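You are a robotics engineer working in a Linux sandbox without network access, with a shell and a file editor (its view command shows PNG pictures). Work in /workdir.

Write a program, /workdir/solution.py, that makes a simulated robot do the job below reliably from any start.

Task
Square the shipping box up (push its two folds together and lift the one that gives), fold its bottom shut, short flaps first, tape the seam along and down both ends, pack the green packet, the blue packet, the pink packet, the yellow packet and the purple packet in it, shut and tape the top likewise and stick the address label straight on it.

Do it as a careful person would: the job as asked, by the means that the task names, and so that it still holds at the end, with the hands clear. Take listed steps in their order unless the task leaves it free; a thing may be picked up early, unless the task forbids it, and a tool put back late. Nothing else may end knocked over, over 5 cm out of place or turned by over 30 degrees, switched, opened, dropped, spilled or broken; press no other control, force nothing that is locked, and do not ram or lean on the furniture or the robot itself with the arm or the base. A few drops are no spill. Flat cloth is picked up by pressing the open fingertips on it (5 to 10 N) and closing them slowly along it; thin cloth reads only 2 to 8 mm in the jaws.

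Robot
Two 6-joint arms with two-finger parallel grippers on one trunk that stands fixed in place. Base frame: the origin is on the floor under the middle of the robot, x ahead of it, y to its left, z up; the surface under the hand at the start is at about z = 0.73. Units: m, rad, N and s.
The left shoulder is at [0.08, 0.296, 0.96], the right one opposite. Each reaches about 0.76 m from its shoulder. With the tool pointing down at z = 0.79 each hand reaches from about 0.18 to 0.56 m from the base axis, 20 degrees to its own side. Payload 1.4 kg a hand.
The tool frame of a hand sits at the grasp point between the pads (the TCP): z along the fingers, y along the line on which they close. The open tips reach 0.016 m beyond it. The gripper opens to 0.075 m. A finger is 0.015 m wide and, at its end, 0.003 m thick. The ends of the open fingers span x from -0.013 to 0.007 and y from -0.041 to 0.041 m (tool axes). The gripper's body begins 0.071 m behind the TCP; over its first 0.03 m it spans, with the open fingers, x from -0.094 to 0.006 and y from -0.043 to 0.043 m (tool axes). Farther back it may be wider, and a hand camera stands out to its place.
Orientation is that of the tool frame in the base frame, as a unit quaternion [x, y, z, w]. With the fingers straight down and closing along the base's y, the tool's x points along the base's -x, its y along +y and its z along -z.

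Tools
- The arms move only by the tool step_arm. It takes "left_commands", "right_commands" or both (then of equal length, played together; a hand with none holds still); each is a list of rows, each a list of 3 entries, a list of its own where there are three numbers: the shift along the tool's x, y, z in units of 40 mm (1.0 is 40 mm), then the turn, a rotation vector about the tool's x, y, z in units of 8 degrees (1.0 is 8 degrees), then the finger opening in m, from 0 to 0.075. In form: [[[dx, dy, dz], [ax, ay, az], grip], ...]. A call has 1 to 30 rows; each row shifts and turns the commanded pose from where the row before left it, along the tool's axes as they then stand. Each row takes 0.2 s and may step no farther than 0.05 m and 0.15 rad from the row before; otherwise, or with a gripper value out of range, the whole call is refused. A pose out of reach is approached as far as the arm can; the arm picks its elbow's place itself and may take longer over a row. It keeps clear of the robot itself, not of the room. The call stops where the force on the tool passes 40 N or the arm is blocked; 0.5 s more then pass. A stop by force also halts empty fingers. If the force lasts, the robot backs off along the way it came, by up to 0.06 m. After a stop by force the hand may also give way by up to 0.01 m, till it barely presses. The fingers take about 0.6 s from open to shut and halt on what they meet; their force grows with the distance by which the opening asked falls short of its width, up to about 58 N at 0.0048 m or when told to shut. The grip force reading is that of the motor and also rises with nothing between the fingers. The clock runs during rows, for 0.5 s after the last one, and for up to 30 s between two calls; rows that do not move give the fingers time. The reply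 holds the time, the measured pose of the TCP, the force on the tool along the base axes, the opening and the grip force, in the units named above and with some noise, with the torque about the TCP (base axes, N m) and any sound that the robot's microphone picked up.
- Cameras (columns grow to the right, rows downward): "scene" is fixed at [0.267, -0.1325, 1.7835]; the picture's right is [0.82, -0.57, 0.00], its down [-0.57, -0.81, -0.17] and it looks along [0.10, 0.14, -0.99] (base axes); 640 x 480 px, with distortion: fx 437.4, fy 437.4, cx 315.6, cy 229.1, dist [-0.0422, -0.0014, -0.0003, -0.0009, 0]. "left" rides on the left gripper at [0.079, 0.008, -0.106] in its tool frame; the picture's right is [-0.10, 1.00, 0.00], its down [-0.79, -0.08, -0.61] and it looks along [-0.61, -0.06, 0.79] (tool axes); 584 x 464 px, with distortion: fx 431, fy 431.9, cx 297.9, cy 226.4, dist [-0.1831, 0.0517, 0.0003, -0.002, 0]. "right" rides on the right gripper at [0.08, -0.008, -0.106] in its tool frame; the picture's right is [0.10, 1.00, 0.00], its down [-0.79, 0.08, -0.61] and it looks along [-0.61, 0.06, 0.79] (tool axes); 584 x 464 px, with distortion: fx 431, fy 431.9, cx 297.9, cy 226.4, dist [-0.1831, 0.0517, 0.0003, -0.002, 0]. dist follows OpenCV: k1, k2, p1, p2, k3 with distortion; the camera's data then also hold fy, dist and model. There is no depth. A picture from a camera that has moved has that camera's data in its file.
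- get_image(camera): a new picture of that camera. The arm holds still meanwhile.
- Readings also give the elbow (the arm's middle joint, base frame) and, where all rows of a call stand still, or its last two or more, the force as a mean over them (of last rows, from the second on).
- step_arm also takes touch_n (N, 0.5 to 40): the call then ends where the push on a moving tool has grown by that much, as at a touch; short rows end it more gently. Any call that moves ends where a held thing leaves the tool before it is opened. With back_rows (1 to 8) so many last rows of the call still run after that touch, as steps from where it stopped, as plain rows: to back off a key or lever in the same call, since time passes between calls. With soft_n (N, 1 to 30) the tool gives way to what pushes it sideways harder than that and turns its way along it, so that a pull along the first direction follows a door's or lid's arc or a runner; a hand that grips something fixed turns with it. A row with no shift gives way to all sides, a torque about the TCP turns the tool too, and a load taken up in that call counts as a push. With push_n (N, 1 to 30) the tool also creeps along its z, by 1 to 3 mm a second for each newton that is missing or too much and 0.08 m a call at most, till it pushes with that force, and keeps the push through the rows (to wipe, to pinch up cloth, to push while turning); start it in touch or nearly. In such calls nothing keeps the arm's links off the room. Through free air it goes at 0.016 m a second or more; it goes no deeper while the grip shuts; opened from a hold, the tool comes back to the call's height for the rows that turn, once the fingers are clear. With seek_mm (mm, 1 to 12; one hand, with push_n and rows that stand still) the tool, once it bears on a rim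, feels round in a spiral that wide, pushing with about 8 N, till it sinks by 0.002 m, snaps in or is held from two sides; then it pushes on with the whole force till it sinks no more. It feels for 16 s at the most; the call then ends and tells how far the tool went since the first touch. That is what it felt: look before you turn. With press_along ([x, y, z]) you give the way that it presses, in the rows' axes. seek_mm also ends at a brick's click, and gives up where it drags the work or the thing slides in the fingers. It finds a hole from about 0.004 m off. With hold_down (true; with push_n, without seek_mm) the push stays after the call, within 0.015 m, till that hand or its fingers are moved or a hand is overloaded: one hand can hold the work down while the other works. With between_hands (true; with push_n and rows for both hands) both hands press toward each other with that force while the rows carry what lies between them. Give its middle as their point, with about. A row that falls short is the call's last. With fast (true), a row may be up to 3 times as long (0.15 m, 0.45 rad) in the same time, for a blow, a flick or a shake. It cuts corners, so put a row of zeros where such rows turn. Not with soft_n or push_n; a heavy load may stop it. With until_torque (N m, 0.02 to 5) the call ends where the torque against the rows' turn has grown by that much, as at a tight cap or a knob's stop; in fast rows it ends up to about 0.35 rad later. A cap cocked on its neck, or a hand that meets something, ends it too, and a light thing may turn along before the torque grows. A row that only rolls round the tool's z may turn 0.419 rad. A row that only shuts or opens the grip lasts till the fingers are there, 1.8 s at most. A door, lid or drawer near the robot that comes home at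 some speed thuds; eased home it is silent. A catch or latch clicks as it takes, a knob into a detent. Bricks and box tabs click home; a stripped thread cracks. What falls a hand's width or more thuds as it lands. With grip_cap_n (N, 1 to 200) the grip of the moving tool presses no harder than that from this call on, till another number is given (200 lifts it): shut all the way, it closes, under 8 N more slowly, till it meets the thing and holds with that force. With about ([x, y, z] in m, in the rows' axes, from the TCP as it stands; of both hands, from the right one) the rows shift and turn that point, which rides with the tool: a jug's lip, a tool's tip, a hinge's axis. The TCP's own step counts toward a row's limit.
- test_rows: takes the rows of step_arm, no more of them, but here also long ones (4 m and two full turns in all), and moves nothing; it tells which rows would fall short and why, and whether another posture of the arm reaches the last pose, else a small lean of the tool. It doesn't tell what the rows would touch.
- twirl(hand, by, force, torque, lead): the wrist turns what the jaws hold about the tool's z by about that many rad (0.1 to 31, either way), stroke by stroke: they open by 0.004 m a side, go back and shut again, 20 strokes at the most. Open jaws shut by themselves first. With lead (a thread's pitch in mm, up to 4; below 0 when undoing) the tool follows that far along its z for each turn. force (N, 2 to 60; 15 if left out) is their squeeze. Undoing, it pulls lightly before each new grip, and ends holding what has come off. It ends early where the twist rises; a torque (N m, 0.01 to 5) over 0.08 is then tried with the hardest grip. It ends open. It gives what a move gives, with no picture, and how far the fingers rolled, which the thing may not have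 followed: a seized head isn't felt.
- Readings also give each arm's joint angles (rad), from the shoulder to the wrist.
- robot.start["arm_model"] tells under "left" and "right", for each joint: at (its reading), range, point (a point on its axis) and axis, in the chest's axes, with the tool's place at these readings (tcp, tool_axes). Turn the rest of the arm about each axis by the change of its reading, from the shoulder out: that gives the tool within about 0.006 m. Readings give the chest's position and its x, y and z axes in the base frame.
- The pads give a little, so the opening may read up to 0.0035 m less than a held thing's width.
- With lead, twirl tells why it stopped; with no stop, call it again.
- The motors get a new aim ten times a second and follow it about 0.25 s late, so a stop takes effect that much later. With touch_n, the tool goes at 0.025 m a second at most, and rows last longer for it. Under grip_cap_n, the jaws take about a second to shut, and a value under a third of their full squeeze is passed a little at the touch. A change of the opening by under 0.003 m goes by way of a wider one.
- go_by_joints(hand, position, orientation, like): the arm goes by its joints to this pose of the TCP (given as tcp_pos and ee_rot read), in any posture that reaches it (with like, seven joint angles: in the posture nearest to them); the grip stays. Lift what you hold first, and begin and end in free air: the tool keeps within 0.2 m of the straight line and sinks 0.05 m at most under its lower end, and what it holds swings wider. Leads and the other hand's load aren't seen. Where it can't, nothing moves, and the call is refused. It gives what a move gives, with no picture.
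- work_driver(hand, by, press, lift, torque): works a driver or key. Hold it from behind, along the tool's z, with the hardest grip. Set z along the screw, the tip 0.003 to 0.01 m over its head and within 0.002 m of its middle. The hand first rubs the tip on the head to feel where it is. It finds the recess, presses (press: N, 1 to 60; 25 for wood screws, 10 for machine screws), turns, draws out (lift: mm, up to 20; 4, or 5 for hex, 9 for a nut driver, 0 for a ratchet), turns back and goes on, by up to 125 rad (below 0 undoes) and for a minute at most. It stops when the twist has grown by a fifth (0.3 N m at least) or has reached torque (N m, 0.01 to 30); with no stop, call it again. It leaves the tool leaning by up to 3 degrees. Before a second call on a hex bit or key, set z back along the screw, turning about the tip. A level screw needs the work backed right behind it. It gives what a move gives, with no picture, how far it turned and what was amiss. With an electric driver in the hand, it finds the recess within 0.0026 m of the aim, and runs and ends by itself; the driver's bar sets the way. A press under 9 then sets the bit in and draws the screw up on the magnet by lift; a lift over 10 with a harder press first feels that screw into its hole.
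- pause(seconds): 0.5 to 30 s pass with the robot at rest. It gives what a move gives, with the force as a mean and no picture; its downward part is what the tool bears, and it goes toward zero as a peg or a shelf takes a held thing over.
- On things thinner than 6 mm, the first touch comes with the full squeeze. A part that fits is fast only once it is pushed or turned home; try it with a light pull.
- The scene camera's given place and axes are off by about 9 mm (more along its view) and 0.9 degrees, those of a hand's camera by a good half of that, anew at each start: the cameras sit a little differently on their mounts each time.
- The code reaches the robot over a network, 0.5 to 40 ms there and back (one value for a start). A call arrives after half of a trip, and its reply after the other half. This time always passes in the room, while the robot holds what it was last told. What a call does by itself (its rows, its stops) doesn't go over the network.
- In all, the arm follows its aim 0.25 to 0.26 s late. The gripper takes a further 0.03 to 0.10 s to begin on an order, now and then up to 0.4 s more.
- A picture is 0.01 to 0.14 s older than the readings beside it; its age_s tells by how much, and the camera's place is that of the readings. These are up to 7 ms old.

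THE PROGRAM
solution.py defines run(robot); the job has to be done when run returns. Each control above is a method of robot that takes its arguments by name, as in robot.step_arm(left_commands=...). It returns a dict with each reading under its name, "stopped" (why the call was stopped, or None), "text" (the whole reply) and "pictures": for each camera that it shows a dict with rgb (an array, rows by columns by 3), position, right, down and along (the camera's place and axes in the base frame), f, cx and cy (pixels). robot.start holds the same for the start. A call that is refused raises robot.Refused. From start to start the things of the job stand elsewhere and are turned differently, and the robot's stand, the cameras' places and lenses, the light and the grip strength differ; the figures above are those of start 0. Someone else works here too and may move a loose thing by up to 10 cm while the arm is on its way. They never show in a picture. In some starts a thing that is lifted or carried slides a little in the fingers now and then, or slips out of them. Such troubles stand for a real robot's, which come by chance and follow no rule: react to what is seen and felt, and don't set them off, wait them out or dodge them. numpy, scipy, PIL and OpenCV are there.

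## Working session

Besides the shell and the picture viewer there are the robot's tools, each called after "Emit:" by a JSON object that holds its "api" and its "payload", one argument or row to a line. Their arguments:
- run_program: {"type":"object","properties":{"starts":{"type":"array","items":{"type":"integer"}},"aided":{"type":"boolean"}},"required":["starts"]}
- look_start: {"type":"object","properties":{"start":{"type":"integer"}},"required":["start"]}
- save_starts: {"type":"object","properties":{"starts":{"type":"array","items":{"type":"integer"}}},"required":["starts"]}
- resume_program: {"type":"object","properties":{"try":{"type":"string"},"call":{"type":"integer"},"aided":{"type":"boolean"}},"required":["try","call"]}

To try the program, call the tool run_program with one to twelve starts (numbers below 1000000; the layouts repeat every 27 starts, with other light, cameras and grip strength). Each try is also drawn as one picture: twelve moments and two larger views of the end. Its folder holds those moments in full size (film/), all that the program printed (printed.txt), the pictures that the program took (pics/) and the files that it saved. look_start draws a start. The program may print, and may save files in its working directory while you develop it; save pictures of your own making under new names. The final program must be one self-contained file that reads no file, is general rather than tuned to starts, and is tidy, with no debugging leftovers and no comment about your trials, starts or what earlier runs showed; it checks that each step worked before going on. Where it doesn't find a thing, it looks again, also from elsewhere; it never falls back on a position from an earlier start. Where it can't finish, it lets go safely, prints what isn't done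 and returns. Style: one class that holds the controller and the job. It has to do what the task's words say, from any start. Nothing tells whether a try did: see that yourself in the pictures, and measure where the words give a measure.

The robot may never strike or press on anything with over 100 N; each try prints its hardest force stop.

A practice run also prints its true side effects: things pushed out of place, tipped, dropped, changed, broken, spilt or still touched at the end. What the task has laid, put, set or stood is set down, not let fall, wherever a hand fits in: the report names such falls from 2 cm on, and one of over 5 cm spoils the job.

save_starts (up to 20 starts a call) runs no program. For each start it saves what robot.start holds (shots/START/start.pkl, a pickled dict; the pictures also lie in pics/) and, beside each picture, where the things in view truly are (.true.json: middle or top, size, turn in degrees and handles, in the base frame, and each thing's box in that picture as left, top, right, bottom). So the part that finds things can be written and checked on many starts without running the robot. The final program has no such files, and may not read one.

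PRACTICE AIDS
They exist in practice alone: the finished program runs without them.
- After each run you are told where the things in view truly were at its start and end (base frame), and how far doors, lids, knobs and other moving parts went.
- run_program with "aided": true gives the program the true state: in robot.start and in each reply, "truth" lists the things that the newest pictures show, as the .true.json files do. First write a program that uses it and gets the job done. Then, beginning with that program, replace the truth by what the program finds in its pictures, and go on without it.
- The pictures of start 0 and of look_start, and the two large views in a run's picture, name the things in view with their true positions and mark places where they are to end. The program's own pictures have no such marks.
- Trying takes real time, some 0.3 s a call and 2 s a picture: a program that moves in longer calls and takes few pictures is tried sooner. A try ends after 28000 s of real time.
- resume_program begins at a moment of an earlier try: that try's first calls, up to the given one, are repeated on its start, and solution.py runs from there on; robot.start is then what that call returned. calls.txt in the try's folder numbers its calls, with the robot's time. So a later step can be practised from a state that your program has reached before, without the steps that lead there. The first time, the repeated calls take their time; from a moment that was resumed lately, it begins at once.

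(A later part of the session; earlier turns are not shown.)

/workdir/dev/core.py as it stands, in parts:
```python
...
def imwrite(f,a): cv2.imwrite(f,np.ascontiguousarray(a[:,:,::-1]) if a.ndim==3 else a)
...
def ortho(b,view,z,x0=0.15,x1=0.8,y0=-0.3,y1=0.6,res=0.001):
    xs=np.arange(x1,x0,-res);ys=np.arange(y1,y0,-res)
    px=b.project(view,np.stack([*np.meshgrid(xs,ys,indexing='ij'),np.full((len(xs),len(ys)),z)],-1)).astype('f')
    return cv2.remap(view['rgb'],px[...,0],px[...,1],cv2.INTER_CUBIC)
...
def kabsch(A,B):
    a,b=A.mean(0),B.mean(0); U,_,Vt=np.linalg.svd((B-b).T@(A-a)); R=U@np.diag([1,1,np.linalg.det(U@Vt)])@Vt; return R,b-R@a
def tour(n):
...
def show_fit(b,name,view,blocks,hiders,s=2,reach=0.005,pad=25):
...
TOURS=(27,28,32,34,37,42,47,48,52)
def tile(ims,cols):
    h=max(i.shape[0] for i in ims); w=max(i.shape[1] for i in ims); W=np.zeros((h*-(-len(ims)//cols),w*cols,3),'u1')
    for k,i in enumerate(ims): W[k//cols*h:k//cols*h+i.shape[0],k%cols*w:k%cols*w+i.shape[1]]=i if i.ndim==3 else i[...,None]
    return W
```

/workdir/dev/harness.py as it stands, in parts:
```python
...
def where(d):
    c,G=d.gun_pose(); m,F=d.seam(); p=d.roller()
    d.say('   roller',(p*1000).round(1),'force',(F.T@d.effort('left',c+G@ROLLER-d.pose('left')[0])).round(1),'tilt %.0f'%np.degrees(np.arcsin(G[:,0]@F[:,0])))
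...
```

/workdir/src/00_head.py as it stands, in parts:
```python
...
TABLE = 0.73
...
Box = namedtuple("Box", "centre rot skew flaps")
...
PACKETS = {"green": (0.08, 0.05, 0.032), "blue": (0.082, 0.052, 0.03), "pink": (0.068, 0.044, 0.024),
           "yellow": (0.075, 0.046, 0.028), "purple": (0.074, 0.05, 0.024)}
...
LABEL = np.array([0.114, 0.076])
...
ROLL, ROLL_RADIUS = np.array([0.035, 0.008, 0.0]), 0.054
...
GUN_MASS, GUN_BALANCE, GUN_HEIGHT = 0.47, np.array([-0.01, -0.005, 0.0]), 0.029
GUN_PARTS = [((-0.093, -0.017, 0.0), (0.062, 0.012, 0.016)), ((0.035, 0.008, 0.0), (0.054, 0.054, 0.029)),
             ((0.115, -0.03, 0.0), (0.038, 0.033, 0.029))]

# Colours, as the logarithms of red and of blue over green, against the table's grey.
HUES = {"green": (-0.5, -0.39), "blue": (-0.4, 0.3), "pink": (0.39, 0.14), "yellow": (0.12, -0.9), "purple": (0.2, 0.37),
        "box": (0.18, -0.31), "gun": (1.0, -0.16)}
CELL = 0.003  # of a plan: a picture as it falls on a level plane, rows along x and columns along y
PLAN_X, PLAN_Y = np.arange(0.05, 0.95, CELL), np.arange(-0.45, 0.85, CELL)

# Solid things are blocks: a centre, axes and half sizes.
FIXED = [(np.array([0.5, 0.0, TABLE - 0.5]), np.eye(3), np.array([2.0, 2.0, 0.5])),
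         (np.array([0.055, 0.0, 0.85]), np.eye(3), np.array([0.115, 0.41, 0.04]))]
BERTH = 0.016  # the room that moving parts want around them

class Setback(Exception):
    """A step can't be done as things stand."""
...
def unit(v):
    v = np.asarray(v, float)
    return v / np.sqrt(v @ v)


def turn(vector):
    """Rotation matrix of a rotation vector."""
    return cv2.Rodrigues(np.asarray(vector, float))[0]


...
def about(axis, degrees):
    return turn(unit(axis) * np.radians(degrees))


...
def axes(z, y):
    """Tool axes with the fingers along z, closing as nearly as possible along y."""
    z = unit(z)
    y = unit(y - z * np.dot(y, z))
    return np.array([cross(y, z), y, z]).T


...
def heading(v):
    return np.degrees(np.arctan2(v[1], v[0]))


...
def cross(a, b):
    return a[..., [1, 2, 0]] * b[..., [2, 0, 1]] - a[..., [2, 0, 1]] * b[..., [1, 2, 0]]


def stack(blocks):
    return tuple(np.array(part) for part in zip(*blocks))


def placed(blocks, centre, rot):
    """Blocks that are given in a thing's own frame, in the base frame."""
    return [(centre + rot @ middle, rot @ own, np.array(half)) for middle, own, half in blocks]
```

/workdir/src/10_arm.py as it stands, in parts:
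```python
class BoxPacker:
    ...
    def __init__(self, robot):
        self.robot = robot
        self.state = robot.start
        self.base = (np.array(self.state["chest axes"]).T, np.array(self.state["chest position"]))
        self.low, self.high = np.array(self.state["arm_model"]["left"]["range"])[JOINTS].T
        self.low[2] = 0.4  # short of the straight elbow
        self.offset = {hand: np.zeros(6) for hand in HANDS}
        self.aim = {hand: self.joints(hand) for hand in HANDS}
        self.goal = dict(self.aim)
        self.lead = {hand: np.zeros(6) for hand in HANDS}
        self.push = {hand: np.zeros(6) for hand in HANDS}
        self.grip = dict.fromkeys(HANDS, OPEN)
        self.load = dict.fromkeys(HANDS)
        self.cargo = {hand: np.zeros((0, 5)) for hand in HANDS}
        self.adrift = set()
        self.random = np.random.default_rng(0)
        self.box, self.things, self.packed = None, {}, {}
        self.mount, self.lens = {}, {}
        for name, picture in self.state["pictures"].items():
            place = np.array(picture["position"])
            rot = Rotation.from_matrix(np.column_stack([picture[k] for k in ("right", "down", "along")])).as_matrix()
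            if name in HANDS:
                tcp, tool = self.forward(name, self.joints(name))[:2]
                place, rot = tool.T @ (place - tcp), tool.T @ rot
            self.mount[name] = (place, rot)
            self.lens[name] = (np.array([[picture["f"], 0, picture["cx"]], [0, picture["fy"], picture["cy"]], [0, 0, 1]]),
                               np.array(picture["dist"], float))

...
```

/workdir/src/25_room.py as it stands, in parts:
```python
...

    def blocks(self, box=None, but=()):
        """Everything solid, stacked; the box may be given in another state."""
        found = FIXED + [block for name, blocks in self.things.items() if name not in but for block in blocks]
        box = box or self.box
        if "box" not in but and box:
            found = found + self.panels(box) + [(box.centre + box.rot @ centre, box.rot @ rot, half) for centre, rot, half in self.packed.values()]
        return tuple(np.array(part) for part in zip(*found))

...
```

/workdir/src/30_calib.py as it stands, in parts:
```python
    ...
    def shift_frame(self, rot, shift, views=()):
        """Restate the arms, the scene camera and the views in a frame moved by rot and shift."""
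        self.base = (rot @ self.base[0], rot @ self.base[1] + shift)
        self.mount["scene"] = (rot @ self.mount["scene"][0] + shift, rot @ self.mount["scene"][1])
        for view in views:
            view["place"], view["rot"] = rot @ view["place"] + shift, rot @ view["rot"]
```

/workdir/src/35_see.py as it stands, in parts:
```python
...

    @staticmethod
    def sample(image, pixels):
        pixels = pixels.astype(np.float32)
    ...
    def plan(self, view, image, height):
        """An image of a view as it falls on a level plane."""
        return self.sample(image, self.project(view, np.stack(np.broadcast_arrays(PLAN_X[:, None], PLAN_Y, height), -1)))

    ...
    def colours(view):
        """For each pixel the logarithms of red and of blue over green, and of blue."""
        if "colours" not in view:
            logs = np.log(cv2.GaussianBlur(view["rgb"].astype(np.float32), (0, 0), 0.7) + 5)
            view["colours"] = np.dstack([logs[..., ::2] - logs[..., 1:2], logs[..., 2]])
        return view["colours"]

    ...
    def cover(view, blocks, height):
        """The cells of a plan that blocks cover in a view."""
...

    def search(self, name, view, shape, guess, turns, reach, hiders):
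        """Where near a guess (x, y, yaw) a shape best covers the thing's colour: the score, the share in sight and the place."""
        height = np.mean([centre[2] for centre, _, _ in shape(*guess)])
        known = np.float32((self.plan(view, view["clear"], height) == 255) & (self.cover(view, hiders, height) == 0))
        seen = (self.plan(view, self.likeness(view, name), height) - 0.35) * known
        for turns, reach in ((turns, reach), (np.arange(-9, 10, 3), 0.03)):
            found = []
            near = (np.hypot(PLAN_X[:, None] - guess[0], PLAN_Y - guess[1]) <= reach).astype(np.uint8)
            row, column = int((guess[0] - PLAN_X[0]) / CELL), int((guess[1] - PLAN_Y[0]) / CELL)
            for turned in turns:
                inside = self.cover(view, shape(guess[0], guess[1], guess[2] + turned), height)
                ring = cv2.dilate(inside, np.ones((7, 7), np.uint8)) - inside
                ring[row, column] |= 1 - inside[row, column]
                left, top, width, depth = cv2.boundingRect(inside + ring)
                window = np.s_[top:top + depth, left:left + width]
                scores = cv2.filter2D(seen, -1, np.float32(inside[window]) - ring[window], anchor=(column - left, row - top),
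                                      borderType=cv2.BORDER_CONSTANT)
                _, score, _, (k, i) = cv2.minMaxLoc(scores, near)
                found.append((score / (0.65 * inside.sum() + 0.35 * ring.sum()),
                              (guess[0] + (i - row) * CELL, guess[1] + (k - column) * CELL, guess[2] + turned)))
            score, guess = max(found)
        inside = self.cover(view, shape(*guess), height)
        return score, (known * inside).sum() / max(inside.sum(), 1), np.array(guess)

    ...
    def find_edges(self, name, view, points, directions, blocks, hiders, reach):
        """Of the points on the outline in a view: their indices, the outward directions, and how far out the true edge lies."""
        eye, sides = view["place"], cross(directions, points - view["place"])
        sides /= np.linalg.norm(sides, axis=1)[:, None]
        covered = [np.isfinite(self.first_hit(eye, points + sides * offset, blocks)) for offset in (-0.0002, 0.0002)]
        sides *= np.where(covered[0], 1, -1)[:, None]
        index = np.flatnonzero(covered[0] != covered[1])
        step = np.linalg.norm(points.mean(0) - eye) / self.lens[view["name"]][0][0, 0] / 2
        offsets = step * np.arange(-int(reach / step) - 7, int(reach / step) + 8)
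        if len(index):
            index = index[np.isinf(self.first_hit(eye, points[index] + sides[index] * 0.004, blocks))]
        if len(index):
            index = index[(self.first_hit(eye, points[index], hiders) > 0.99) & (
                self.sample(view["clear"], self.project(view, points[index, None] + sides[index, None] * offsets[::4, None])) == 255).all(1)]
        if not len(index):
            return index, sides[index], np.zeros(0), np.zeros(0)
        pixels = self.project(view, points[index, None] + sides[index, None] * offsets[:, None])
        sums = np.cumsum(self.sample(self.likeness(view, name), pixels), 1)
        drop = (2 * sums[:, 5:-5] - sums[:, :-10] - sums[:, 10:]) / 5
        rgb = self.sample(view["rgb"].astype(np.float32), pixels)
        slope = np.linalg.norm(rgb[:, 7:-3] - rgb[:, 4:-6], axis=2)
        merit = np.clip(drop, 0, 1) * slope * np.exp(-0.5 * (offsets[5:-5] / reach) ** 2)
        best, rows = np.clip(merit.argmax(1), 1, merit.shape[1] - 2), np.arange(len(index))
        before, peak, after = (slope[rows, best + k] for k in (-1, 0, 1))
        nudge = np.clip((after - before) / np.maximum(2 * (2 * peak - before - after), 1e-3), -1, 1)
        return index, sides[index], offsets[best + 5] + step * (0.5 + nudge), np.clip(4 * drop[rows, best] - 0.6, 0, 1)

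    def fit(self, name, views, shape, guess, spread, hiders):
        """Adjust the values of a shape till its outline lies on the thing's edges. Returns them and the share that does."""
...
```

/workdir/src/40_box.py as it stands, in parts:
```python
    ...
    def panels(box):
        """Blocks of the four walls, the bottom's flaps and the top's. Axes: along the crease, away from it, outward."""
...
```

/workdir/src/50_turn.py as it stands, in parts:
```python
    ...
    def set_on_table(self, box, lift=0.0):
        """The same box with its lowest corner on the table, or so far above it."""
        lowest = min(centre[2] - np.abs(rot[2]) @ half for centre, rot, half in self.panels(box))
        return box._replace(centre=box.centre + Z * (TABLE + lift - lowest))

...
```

View /workdir/v/a.png

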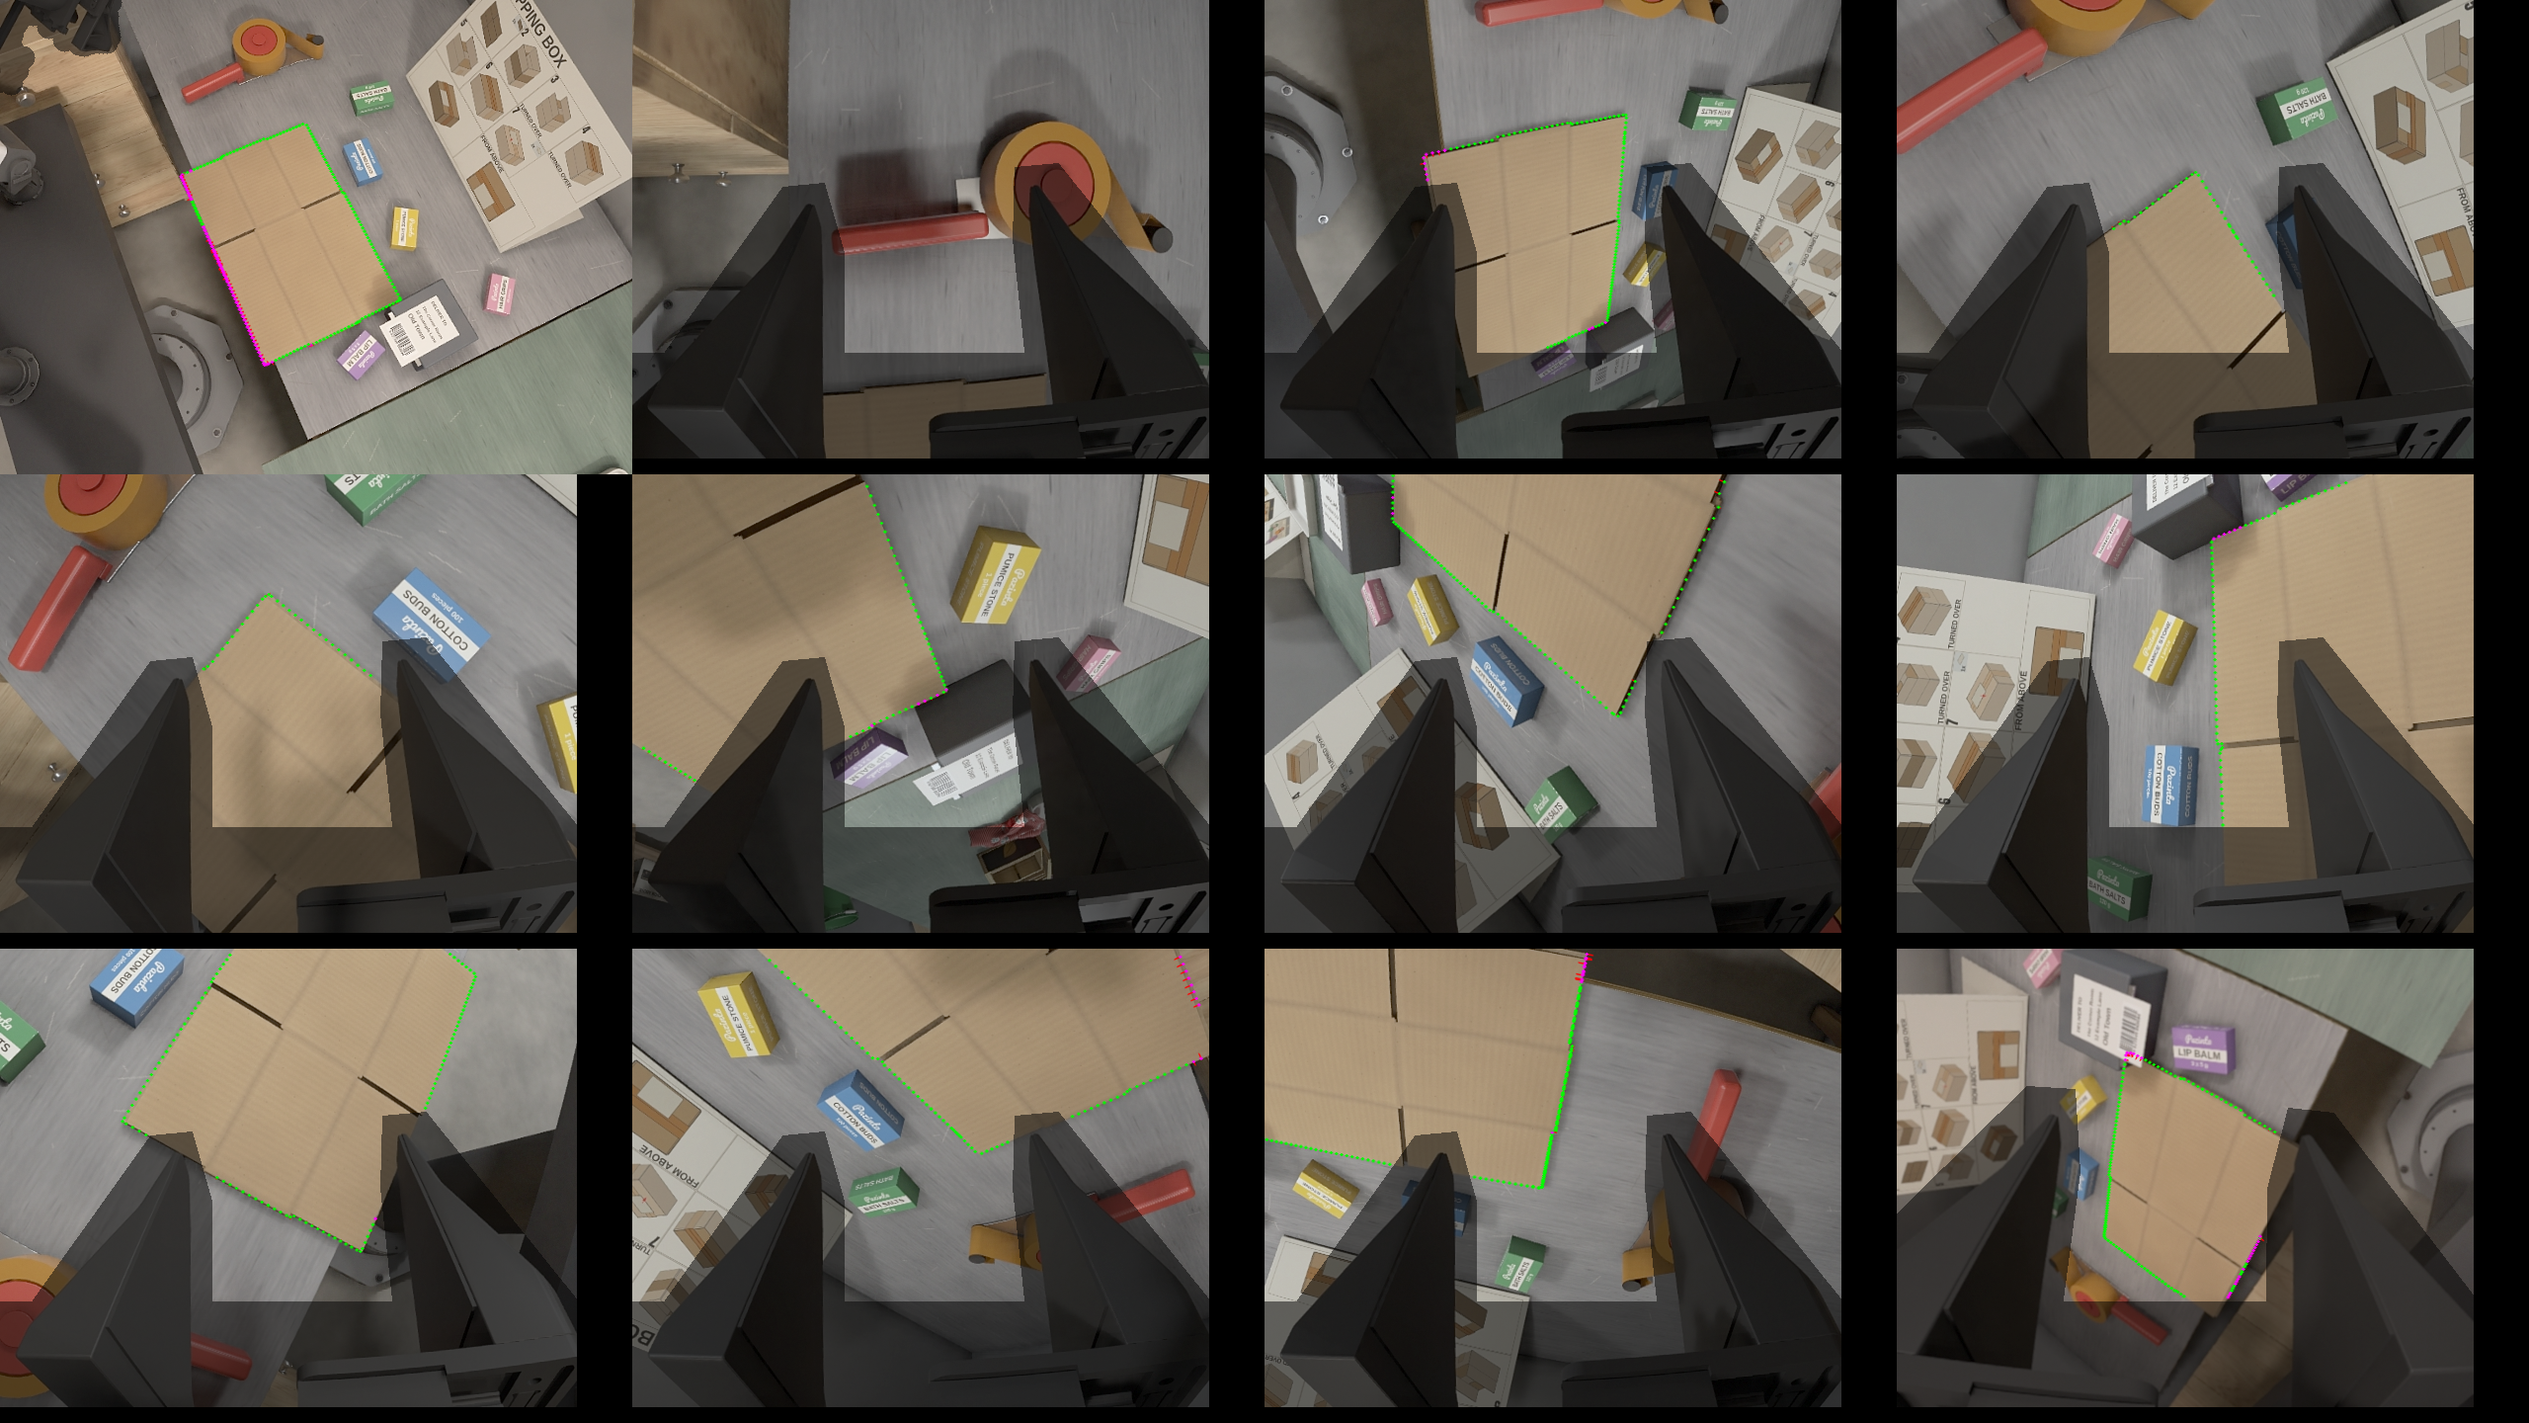

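```bash
cd /workdir; python3 - <<'E'
s=open('src/00_head.py').read()
a=s.index('GUN_PARTS ='); b=s.index('# Colours, as')
s=s[:a]+'\n'+s[b:]
a=s.index('# Solid things are blocks'); b=s.index('BERTH = 0.016')
s=s[:a]+'''# Solid things are blocks: a centre, axes and half sizes. A loose thing has them in its own frame, whose origin
# is so high, and is known by the outline of its coloured parts.
UPRIGHT = np.eye(3)
FIXED = [(np.array([0.5, 0.0, TABLE - 0.5]), UPRIGHT, np.array([2.0, 2.0, 0.5])),
         (np.array([0.055, 0.0, 0.85]), UPRIGHT, np.array([0.115, 0.41, 0.04]))]
HEIGHTS = {name: TABLE + size[2] / 2 for name, size in PACKETS.items()} | {"gun": TABLE + GUN_HEIGHT, "label": TABLE + 0.075}
SOLIDS = {name: [(np.zeros(3), UPRIGHT, np.array(size) / 2)] for name, size in PACKETS.items()} | {
    "label": [((0.026, 0.0, -0.0375), UPRIGHT, (0.059, 0.06, 0.0375)), ((-0.028, 0.0, 0.0), UPRIGHT, (0.029, 0.038, 0.001))],
    "gun": [((-0.093, -0.017, 0.0), UPRIGHT, (0.062, 0.012, 0.016)), (ROLL, UPRIGHT, (ROLL_RADIUS, ROLL_RADIUS, GUN_HEIGHT)),
            ((0.115, -0.03, 0.0), UPRIGHT, (0.038, 0.033, GUN_HEIGHT))]}
OUTLINES = SOLIDS | {
    "label": [(np.zeros(3), UPRIGHT, (*LABEL / 2, 0.0003))],
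    "gun": [((-0.093, -0.0175, 0.0), UPRIGHT, (0.06, 0.009, 0.015))] + [
        (ROLL + Z * (GUN_HEIGHT - 0.002), Rotation.from_euler("z", yaw, degrees=True).as_matrix(), (0.0365, 0.0065, 0.001))
        for yaw in range(0, 180, 20)]}
'''+s[b:]
s=s.replace('"yellow": (0.12, -0.9), "purple": (0.2, 0.37),','"yellow": (0.12, -0.9), "purple": (0.18, 0.33),')
open('src/00_head.py','w').write(s)

s=open('src/25_room.py').read()
a=s.index('    def blocks(self'); b=s.index('    @staticmethod\n    def gaps')
s=s[:a]+'''    def solids(self, box=None, but=()):
        """Everything solid; the box may be given in another state."""
        found = self.fixed + [block for name, pose in self.things.items() if name not in but for block in placed(SOLIDS[name], *pose)]
        box = box or self.box
        if "box" not in but and box:
            found += self.panels(box) + [block for name, (centre, rot) in self.packed.items() if name not in but
                                         for block in placed(SOLIDS[name], box.centre + box.rot @ centre, box.rot @ rot)]
        return found

    def blocks(self, box=None, but=()):
        return stack(self.solids(box, but))

'''+s[b:]
open('src/25_room.py','w').write(s)

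s=open('src/10_arm.py').read()
s=s.replace('self.box, self.things, self.packed = None, {}, {}','self.fixed, self.box, self.things, self.packed = list(FIXED), None, {}, {}')
open('src/10_arm.py','w').write(s)

s=open('src/35_see.py').read()
s=s.replace('''        known = np.float32((self.plan(view, view["clear"], height) == 255) & (self.cover(view, hiders, height) == 0))
''','''        known = self.in_sight(view, hiders, height)
''').replace('''    def search(self''','''    def in_sight(self, view, hiders, height):
        """The cells of a plan that neither the robot nor anything higher hides."""
        higher = [block for block in hiders if block[0][2] + np.abs(block[1][2]) @ block[2] > height + 0.01]
        return np.float32((self.plan(view, view["clear"], height) == 255) & (self.cover(view, higher, height) == 0))

    def search(self''')
s=s.replace('''        drop = (2 * sums[:, 5:-5] - sums[:, :-10] - sums[:, 10:]) / 5
''','''        within = (sums[:, 5:-5] - sums[:, :-10]) / 5
        drop = np.maximum(within - (sums[:, 10:] - sums[:, 5:-5]) / 5, 0)
''').replace('merit = np.clip(drop, 0, 1) * slope','merit = (drop + 0.1 * within) * slope').replace(
'''        return index, sides[index], offsets[best + 5] + step * (0.5 + nudge), np.clip(4 * drop[rows, best] - 0.6, 0, 1)''',
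'''        weights = np.maximum(np.clip(4 * drop[rows, best] - 0.6, 0, 1), 0.5 * within[rows, best] * (peak > 25))
        return index, sides[index], offsets[best + 5] + step * (0.5 + nudge), weights''')
open('src/35_see.py','w').write(s)
E
cat > src/42_find.py <<'E'

    # ---------------------------------------------------------------- finding the things

    def flat_box(self, x, y, yaw):
        return self.set_on_table(Box(np.array([x, y, 0.0]), about(Z, yaw) @ np.column_stack([Y, Z, X]), 2, np.zeros((2, 4))))

    def level(self, views):
        """Find the flat box, and tilt the frame till the box lies level on the table. Returns the turn and the shift."""
        score, _, guess = self.search("box", views[0], lambda *values: self.panels(self.flat_box(*values)), (0.42, 0.15, 0),
                                      range(-45, 46, 10), 0.35, self.fixed)
        box = self.flat_box(*guess)
        values, share = self.fit("box", views, lambda *values: self.panels(box._replace(
            centre=box.centre + values[:3], rot=turn(values[3:]) @ box.rot)), np.zeros(6), [0.02] * 3 + [0.05] * 3, self.fixed)
        if score < 0.5 or share < 0.5:
            raise Setback("the flat box isn't in sight")
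        rot = turn(values[3:] * [-1, -1, 0])
        self.box = self.flat_box(*guess[:2] + values[:2], guess[2] + np.degrees(values[5]))
        return rot, self.box.centre - rot @ (box.centre + values[:3])

    def find_leaflet(self, points):
        """The leaflet that leans behind the work, as a wide wall through the features on it."""
        points, best = points[(points[:, 0] > self.box.centre[0] + 0.15) & (points[:, 2] > TABLE + 0.04) & (points[:, 1] > -0.12)], []
        for _ in range(300 * (len(points) > 8)):
            a, b, c = points[self.random.choice(len(points), 3, replace=False)]
            normal = unit(cross(b - a, c - a) + 1e-9)
            on = points[np.abs((points - a) @ normal) < 0.004]
            if abs(normal[0]) > 0.6 and len(on) > len(best):
                best = on
        if len(best) < 8:
            raise Setback("the leaflet isn't in sight")
        normal = np.linalg.svd(best - best.mean(0))[2][2]
        rot = axes(Z - normal * normal[2], Y - normal * normal[1])
        foot = best.mean(0) - rot[:, 2] * (best[:, 2].mean() - TABLE) / rot[2, 2]
        return foot + rot @ [0.003, 0, 0.17], rot, np.array([0.003, 0.33, 0.17])

    def find_table_edge(self, view):
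        """How far ahead the table begins: the farthest long line with something darker on its near side."""
        known = self.in_sight(view, self.solids(), TABLE) * (self.cover(view, self.panels(self.box), TABLE) == 0)
        bright, columns = self.plan(view, self.colours(view)[..., 2], TABLE), np.flatnonzero(np.abs(PLAN_Y - 0.2) < 0.38)
        steps = np.where(np.minimum(known[3:], known[:-3]) > 0, np.minimum(bright[3:] - bright[:-3], 0.3), 0.0)
        lines = [(steps[np.round(row + slope * (columns - columns.mean())).astype(int), columns].mean(), PLAN_X[row + 2])
                 for row in range(15, int((self.box.centre[0] - PLAN_X[0]) / CELL)) for slope in np.linspace(-0.07, 0.07, 15)]
        return max([x for strength, x in lines if strength > max(0.06, 0.9 * max(lines)[0])], default=0.2)

    def locate(self, name, views, guess=None):
        """Search the first view for a thing, and fit its outline in all. Returns the score, the share in sight and its pose."""
        hiders = self.solids(but=[name])

        def pose(x, y, yaw):
            return np.array([x, y, HEIGHTS[name]]), about(Z, yaw)

        def shape(*values):
            return placed(OUTLINES[name], *pose(*values))

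        wide = 180 if name == "gun" else 50 if name == "label" else 90
        if guess is None:
            score, seen, values = self.search(name, views[0], shape, (0.48, 0.45 if name == "gun" else 0.1, 0), range(-wide, wide, 12), 0.45, hiders)
        else:
            score, seen, values = self.search(name, views[0], shape, (*guess[0][:2], heading(guess[1][:, 0])), [0], 0.003, hiders)
        values, share = self.fit(name, views, shape, values, [0.01, 0.01, 8], hiders)
        return score, seen, pose(*values), share
E
python3 - <<'E'
s=open('/workdir/dev/core.py').read()
s+='''
TN=dict(green='green packet',blue='blue packet',pink='pink packet',yellow='yellow packet',purple='purple packet',label='address label',gun='red tape gun')
def levelled(n):
    b,V,T,P=tour(n); rot,sh=b.level(V); b.shift_frame(rot,sh,V); return b,V,T,P@rot.T+sh
'''
open('/workdir/dev/core.py','w').write(s)
E
cat > dev/t_b.py <<'E'
exec(open('/workdir/dev/core.py').read())
import time
ims=[]
for n in TOURS:
    b,V,T,P=levelled(n); t=time.time()
    lf=b.find_leaflet(P); b.fixed.append(lf); foot=lf[0]-lf[1]@[0,0,0.17]
    R={}
    for name in('label','gun',*PACKETS):
        sc,seen,pose,share=b.locate(name,V); b.things[name]=pose; one=b.locate(name,V[:1])
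        R[name]=(sc,seen,share,one)
    edge=b.find_table_edge(V[0])
    A=np.array([b.things[k][0] for k in R]+[b.panels(b.box)[2][0]]); B=np.array([T[TN[k]]['centre'] for k in R]+[T['shipping box']['centre']])
    A[:,2]=B[:,2]=0; K,s=kabsch(np.vstack([A,A+Z]),np.vstack([B,B+Z])); yaw=heading(K[:,0])
    print(n,'yaw %.1f'%yaw,'edge %.3f'%edge,'leaflet',foot.round(2),'lean %.0f'%np.degrees(np.arccos(lf[1][2,2])),'box',((K@A[-1]+s-B[-1])[:2]*1000).round(1),'%.1f'%(heading(b.box.rot[:,0])+yaw-180-T['shipping box']['yaw']),'%.1fs'%(time.time()-t))
    o=''
    for k,(sc,seen,share,one) in R.items():
        def err(p): return '%s %.1f'%(((K@p[0]+s-T[TN[k]]['centre'])[:2]*1000).round(0).astype(int),(heading(p[1][:,0])+yaw-T[TN[k]]['yaw']+45)%90-45)
        o+='   %s %.2f %.2f %.2f %s | %.2f %s'%(k[:3],sc,seen,share,err(b.things[k]),one[3],err(one[2]))
        if k=='green' or k=='purple': o+='\n'
    print(o,end='')
    im=ortho(b,V[0],0.73,0.05,0.95,-0.45,0.85,0.004); im[int((0.95-edge)/0.004),::4]=(255,0,0); ims.append(im)
    if n==37: ex=[show_fit(b,k,V[i],placed(OUTLINES[k],*b.things[k]),b.solids(but=[k]),s) for k,i,s in(('gun',0,2),('gun',1,1),('label',0,3),('purple',0,3),('blue',3,2),('label',13,1))]
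imwrite('/workdir/v/a.png',tile(ims+ex,5))
E
python3 dev/t_b.py
```

```text
27 yaw -1.7 edge 0.230 leaflet [0.73 0.08 0.73] lean 30 box [0.1 0.1] 0.1 7.5s
   lab 0.78 1.00 0.97 [-1  0] 0.2 | 0.99 [-1  0] 0.1   gun 0.80 1.00 0.82 [ 0 -1] -0.6 | 0.89 [ 0 -1] -0.7   gre 0.62 1.00 0.87 [0 0] -0.4 | 0.85 [0 0] -0.3
   blu 0.55 1.00 0.88 [0 0] 0.2 | 0.89 [-1  0] 0.9   pin 0.64 1.00 0.91 [0 0] 0.0 | 0.86 [-1  0] -0.2   yel 0.56 1.00 0.91 [0 1] -0.6 | 0.89 [0 1] -0.8   pur 0.64 1.00 0.92 [0 0] 0.5 | 0.88 [ 0 -1] -0.1
28 yaw -3.6 edge 0.176 leaflet [0.64 0.16 0.73] lean 30 box [-0.1  0.1] 0.0 7.5s
   lab 0.79 1.00 0.95 [ 0 -1] 0.1 | 0.97 [ 0 -1] 0.1   gun 0.79 1.00 0.75 [0 2] 0.8 | 0.87 [2 0] -0.6   gre 0.59 1.00 0.87 [0 0] 0.3 | 0.78 [0 0] 0.0
   blu 0.52 1.00 0.90 [0 0] -0.6 | 0.73 [0 0] -0.4   pin 0.60 1.00 0.88 [0 0] 0.2 | 0.77 [0 0] 0.7   yel 0.50 1.00 0.87 [0 0] 0.1 | 0.87 [0 0] 0.5   pur 0.60 1.00 0.95 [ 0 -1] 0.4 | 0.88 [ 0 -1] 1.2
32 yaw -9.0 edge 0.188 leaflet [0.66 0.17 0.73] lean 29 box [-22.1  12.1] -8.6 7.9s
   lab 0.80 1.00 0.98 [-82  10] -8.3 | 0.96 [-82  10] -8.3   gun 0.80 1.00 0.74 [19 -7] -9.3 | 0.89 [19 -8] -9.6   gre 0.55 1.00 0.87 [-10 -20] -9.3 | 0.88 [-10 -20] -9.5
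   blu 0.53 1.00 0.80 [-28 -20] -8.7 | 0.86 [-28 -20] -8.9   pin 0.65 1.00 0.93 [-43 -16] -8.6 | 0.91 [-43 -16] -7.4   yel 0.60 1.00 0.87 [-66 -18] -8.7 | 0.90 [-65 -17] -9.1   pur 0.26 0.03 0.00 [233  59] 9.0 | 0.00 [233  59] 9.0
34 yaw 0.6 edge 0.200 leaflet [0.6  0.   0.73] lean 30 box [-1.   0.5] 0.1 7.0s
   lab 0.75 1.00 0.98 [0 0] 0.1 | 0.98 [ 0 -1] 0.1   gun 0.79 1.00 0.77 [1 0] 0.4 | 0.90 [1 0] 0.0   gre 0.51 1.00 0.85 [0 1] -0.3 | 0.91 [-1  0] -0.5
   blu 0.53 1.00 0.89 [0 0] 0.7 | 0.95 [0 0] 0.4   pin 0.61 1.00 0.90 [0 0] 0.6 | 0.75 [0 0] 0.5   yel 0.55 1.00 0.88 [0 0] 0.1 | 0.94 [0 0] -0.2   pur 0.55 0.93 0.82 [ 0 -1] 0.1 | 0.69 [-1 -1] 0.5
37 yaw -2.3 edge 0.323 leaflet [0.8  0.12 0.73] lean 30 box [ 0.  -0.3] 0.0 7.8s
   lab 0.78 1.00 0.98 [ 0 -1] 0.1 | 0.99 [ 0 -1] 0.1   gun 0.80 1.00 0.85 [0 1] 0.1 | 0.87 [0 0] -0.9   gre 0.62 1.00 0.93 [1 1] -0.2 | 0.93 [1 0] -0.1
   blu 0.56 1.00 0.88 [0 0] 0.3 | 0.78 [0 0] -0.2   pin 0.56 0.98 0.87 [0 0] -0.1 | 0.84 [ 0 -1] 0.0   yel 0.61 1.00 0.87 [ 0 -1] 0.3 | 0.73 [ 0 -1] -1.0   pur 0.62 1.00 0.85 [ 0 -1] -0.0 | 0.89 [-1 -1] 0.1
42 yaw -2.2 edge 0.227 leaflet [0.7  0.09 0.73] lean 30 box [-0.1 -1.5] 0.6 8.4s
   lab 0.75 1.00 0.95 [0 2] 0.2 | 0.98 [-1  1] 0.0   gun 0.79 1.00 0.75 [0 0] 1.2 | 0.89 [ 2 -3] -0.1   gre 0.60 1.00 0.85 [ 0 -1] -0.2 | 0.95 [ 0 -2] 0.2
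   blu 0.57 1.00 0.89 [0 0] -0.2 | 0.96 [ 0 -1] -1.6   pin 0.58 1.00 0.91 [0 1] 0.3 | 0.63 [0 0] 0.1   yel 0.58 1.00 0.88 [0 0] -0.3 | 0.75 [ 0 -1] -0.8   pur 0.62 1.00 0.75 [1 1] 0.4 | 0.60 [ 3 -3] 0.3
47 yaw 4.1 edge 0.305 leaflet [0.77 0.13 0.73] lean 30 box [-0.3 -0.4] 0.1 7.7s
   lab 0.81 1.00 0.96 [0 0] 0.1 | 1.00 [0 0] -0.0   gun 0.83 1.00 0.80 [1 0] 0.3 | 0.84 [0 0] -0.2   gre 0.62 1.00 0.91 [0 0] 0.3 | 0.90 [0 1] -0.5
   blu 0.56 1.00 0.91 [0 0] -0.6 | 0.84 [0 0] -0.5   pin 0.66 1.00 0.96 [0 0] -0.2 | 0.95 [0 0] -0.4   yel 0.61 1.00 0.90 [0 0] 0.6 | 0.91 [0 1] 0.8   pur 0.65 1.00 0.90 [ 0 -1] 0.6 | 0.88 [-1 -1] -0.4
48 yaw -0.7 edge 0.200 leaflet [0.66 0.16 0.73] lean 30 box [-0.9  0.1] 0.4 6.7s
   lab 0.82 1.00 0.97 [ 0 -1] 0.6 | 0.97 [0 0] 0.6   gun 0.72 0.95 0.75 [1 1] 0.3 | 0.80 [ 0 -1] -0.2   gre 0.59 1.00 0.89 [0 1] 0.0 | 0.88 [0 0] 0.1
   blu 0.55 1.00 0.84 [0 0] -0.3 | 0.88 [ 0 -1] 0.5   pin 0.65 1.00 0.92 [0 0] -0.3 | 0.74 [0 0] -0.5   yel 0.55 1.00 0.84 [ 0 -1] -0.6 | 0.79 [0 0] -0.6   pur 0.61 1.00 0.84 [0 0] 0.4 | 0.75 [2 0] 1.2
52 yaw 1.3 edge 0.233 leaflet [0.71 0.08 0.73] lean 30 box [-0.5 -0.1] 0.5 7.3s
   lab 0.76 1.00 0.97 [ 0 -1] 0.2 | 0.96 [ 0 -1] 0.3   gun 0.77 1.00 0.80 [1 1] -0.5 | 0.85 [1 0] -0.7   gre 0.54 1.00 0.84 [0 1] -0.2 | 0.93 [0 0] -0.2
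   blu 0.53 1.00 0.94 [0 1] 0.4 | 0.91 [0 0] 0.8   pin 0.62 1.00 0.97 [0 1] 0.1 | 0.87 [0 1] -0.2   yel 0.58 1.00 0.87 [ 0 -1] -0.4 | 0.61 [ 1 -1] -0.9   pur 0.59 1.00 0.89 [ 0 -1] 0.8 | 0.91 [ 1 -2] 2.5
```

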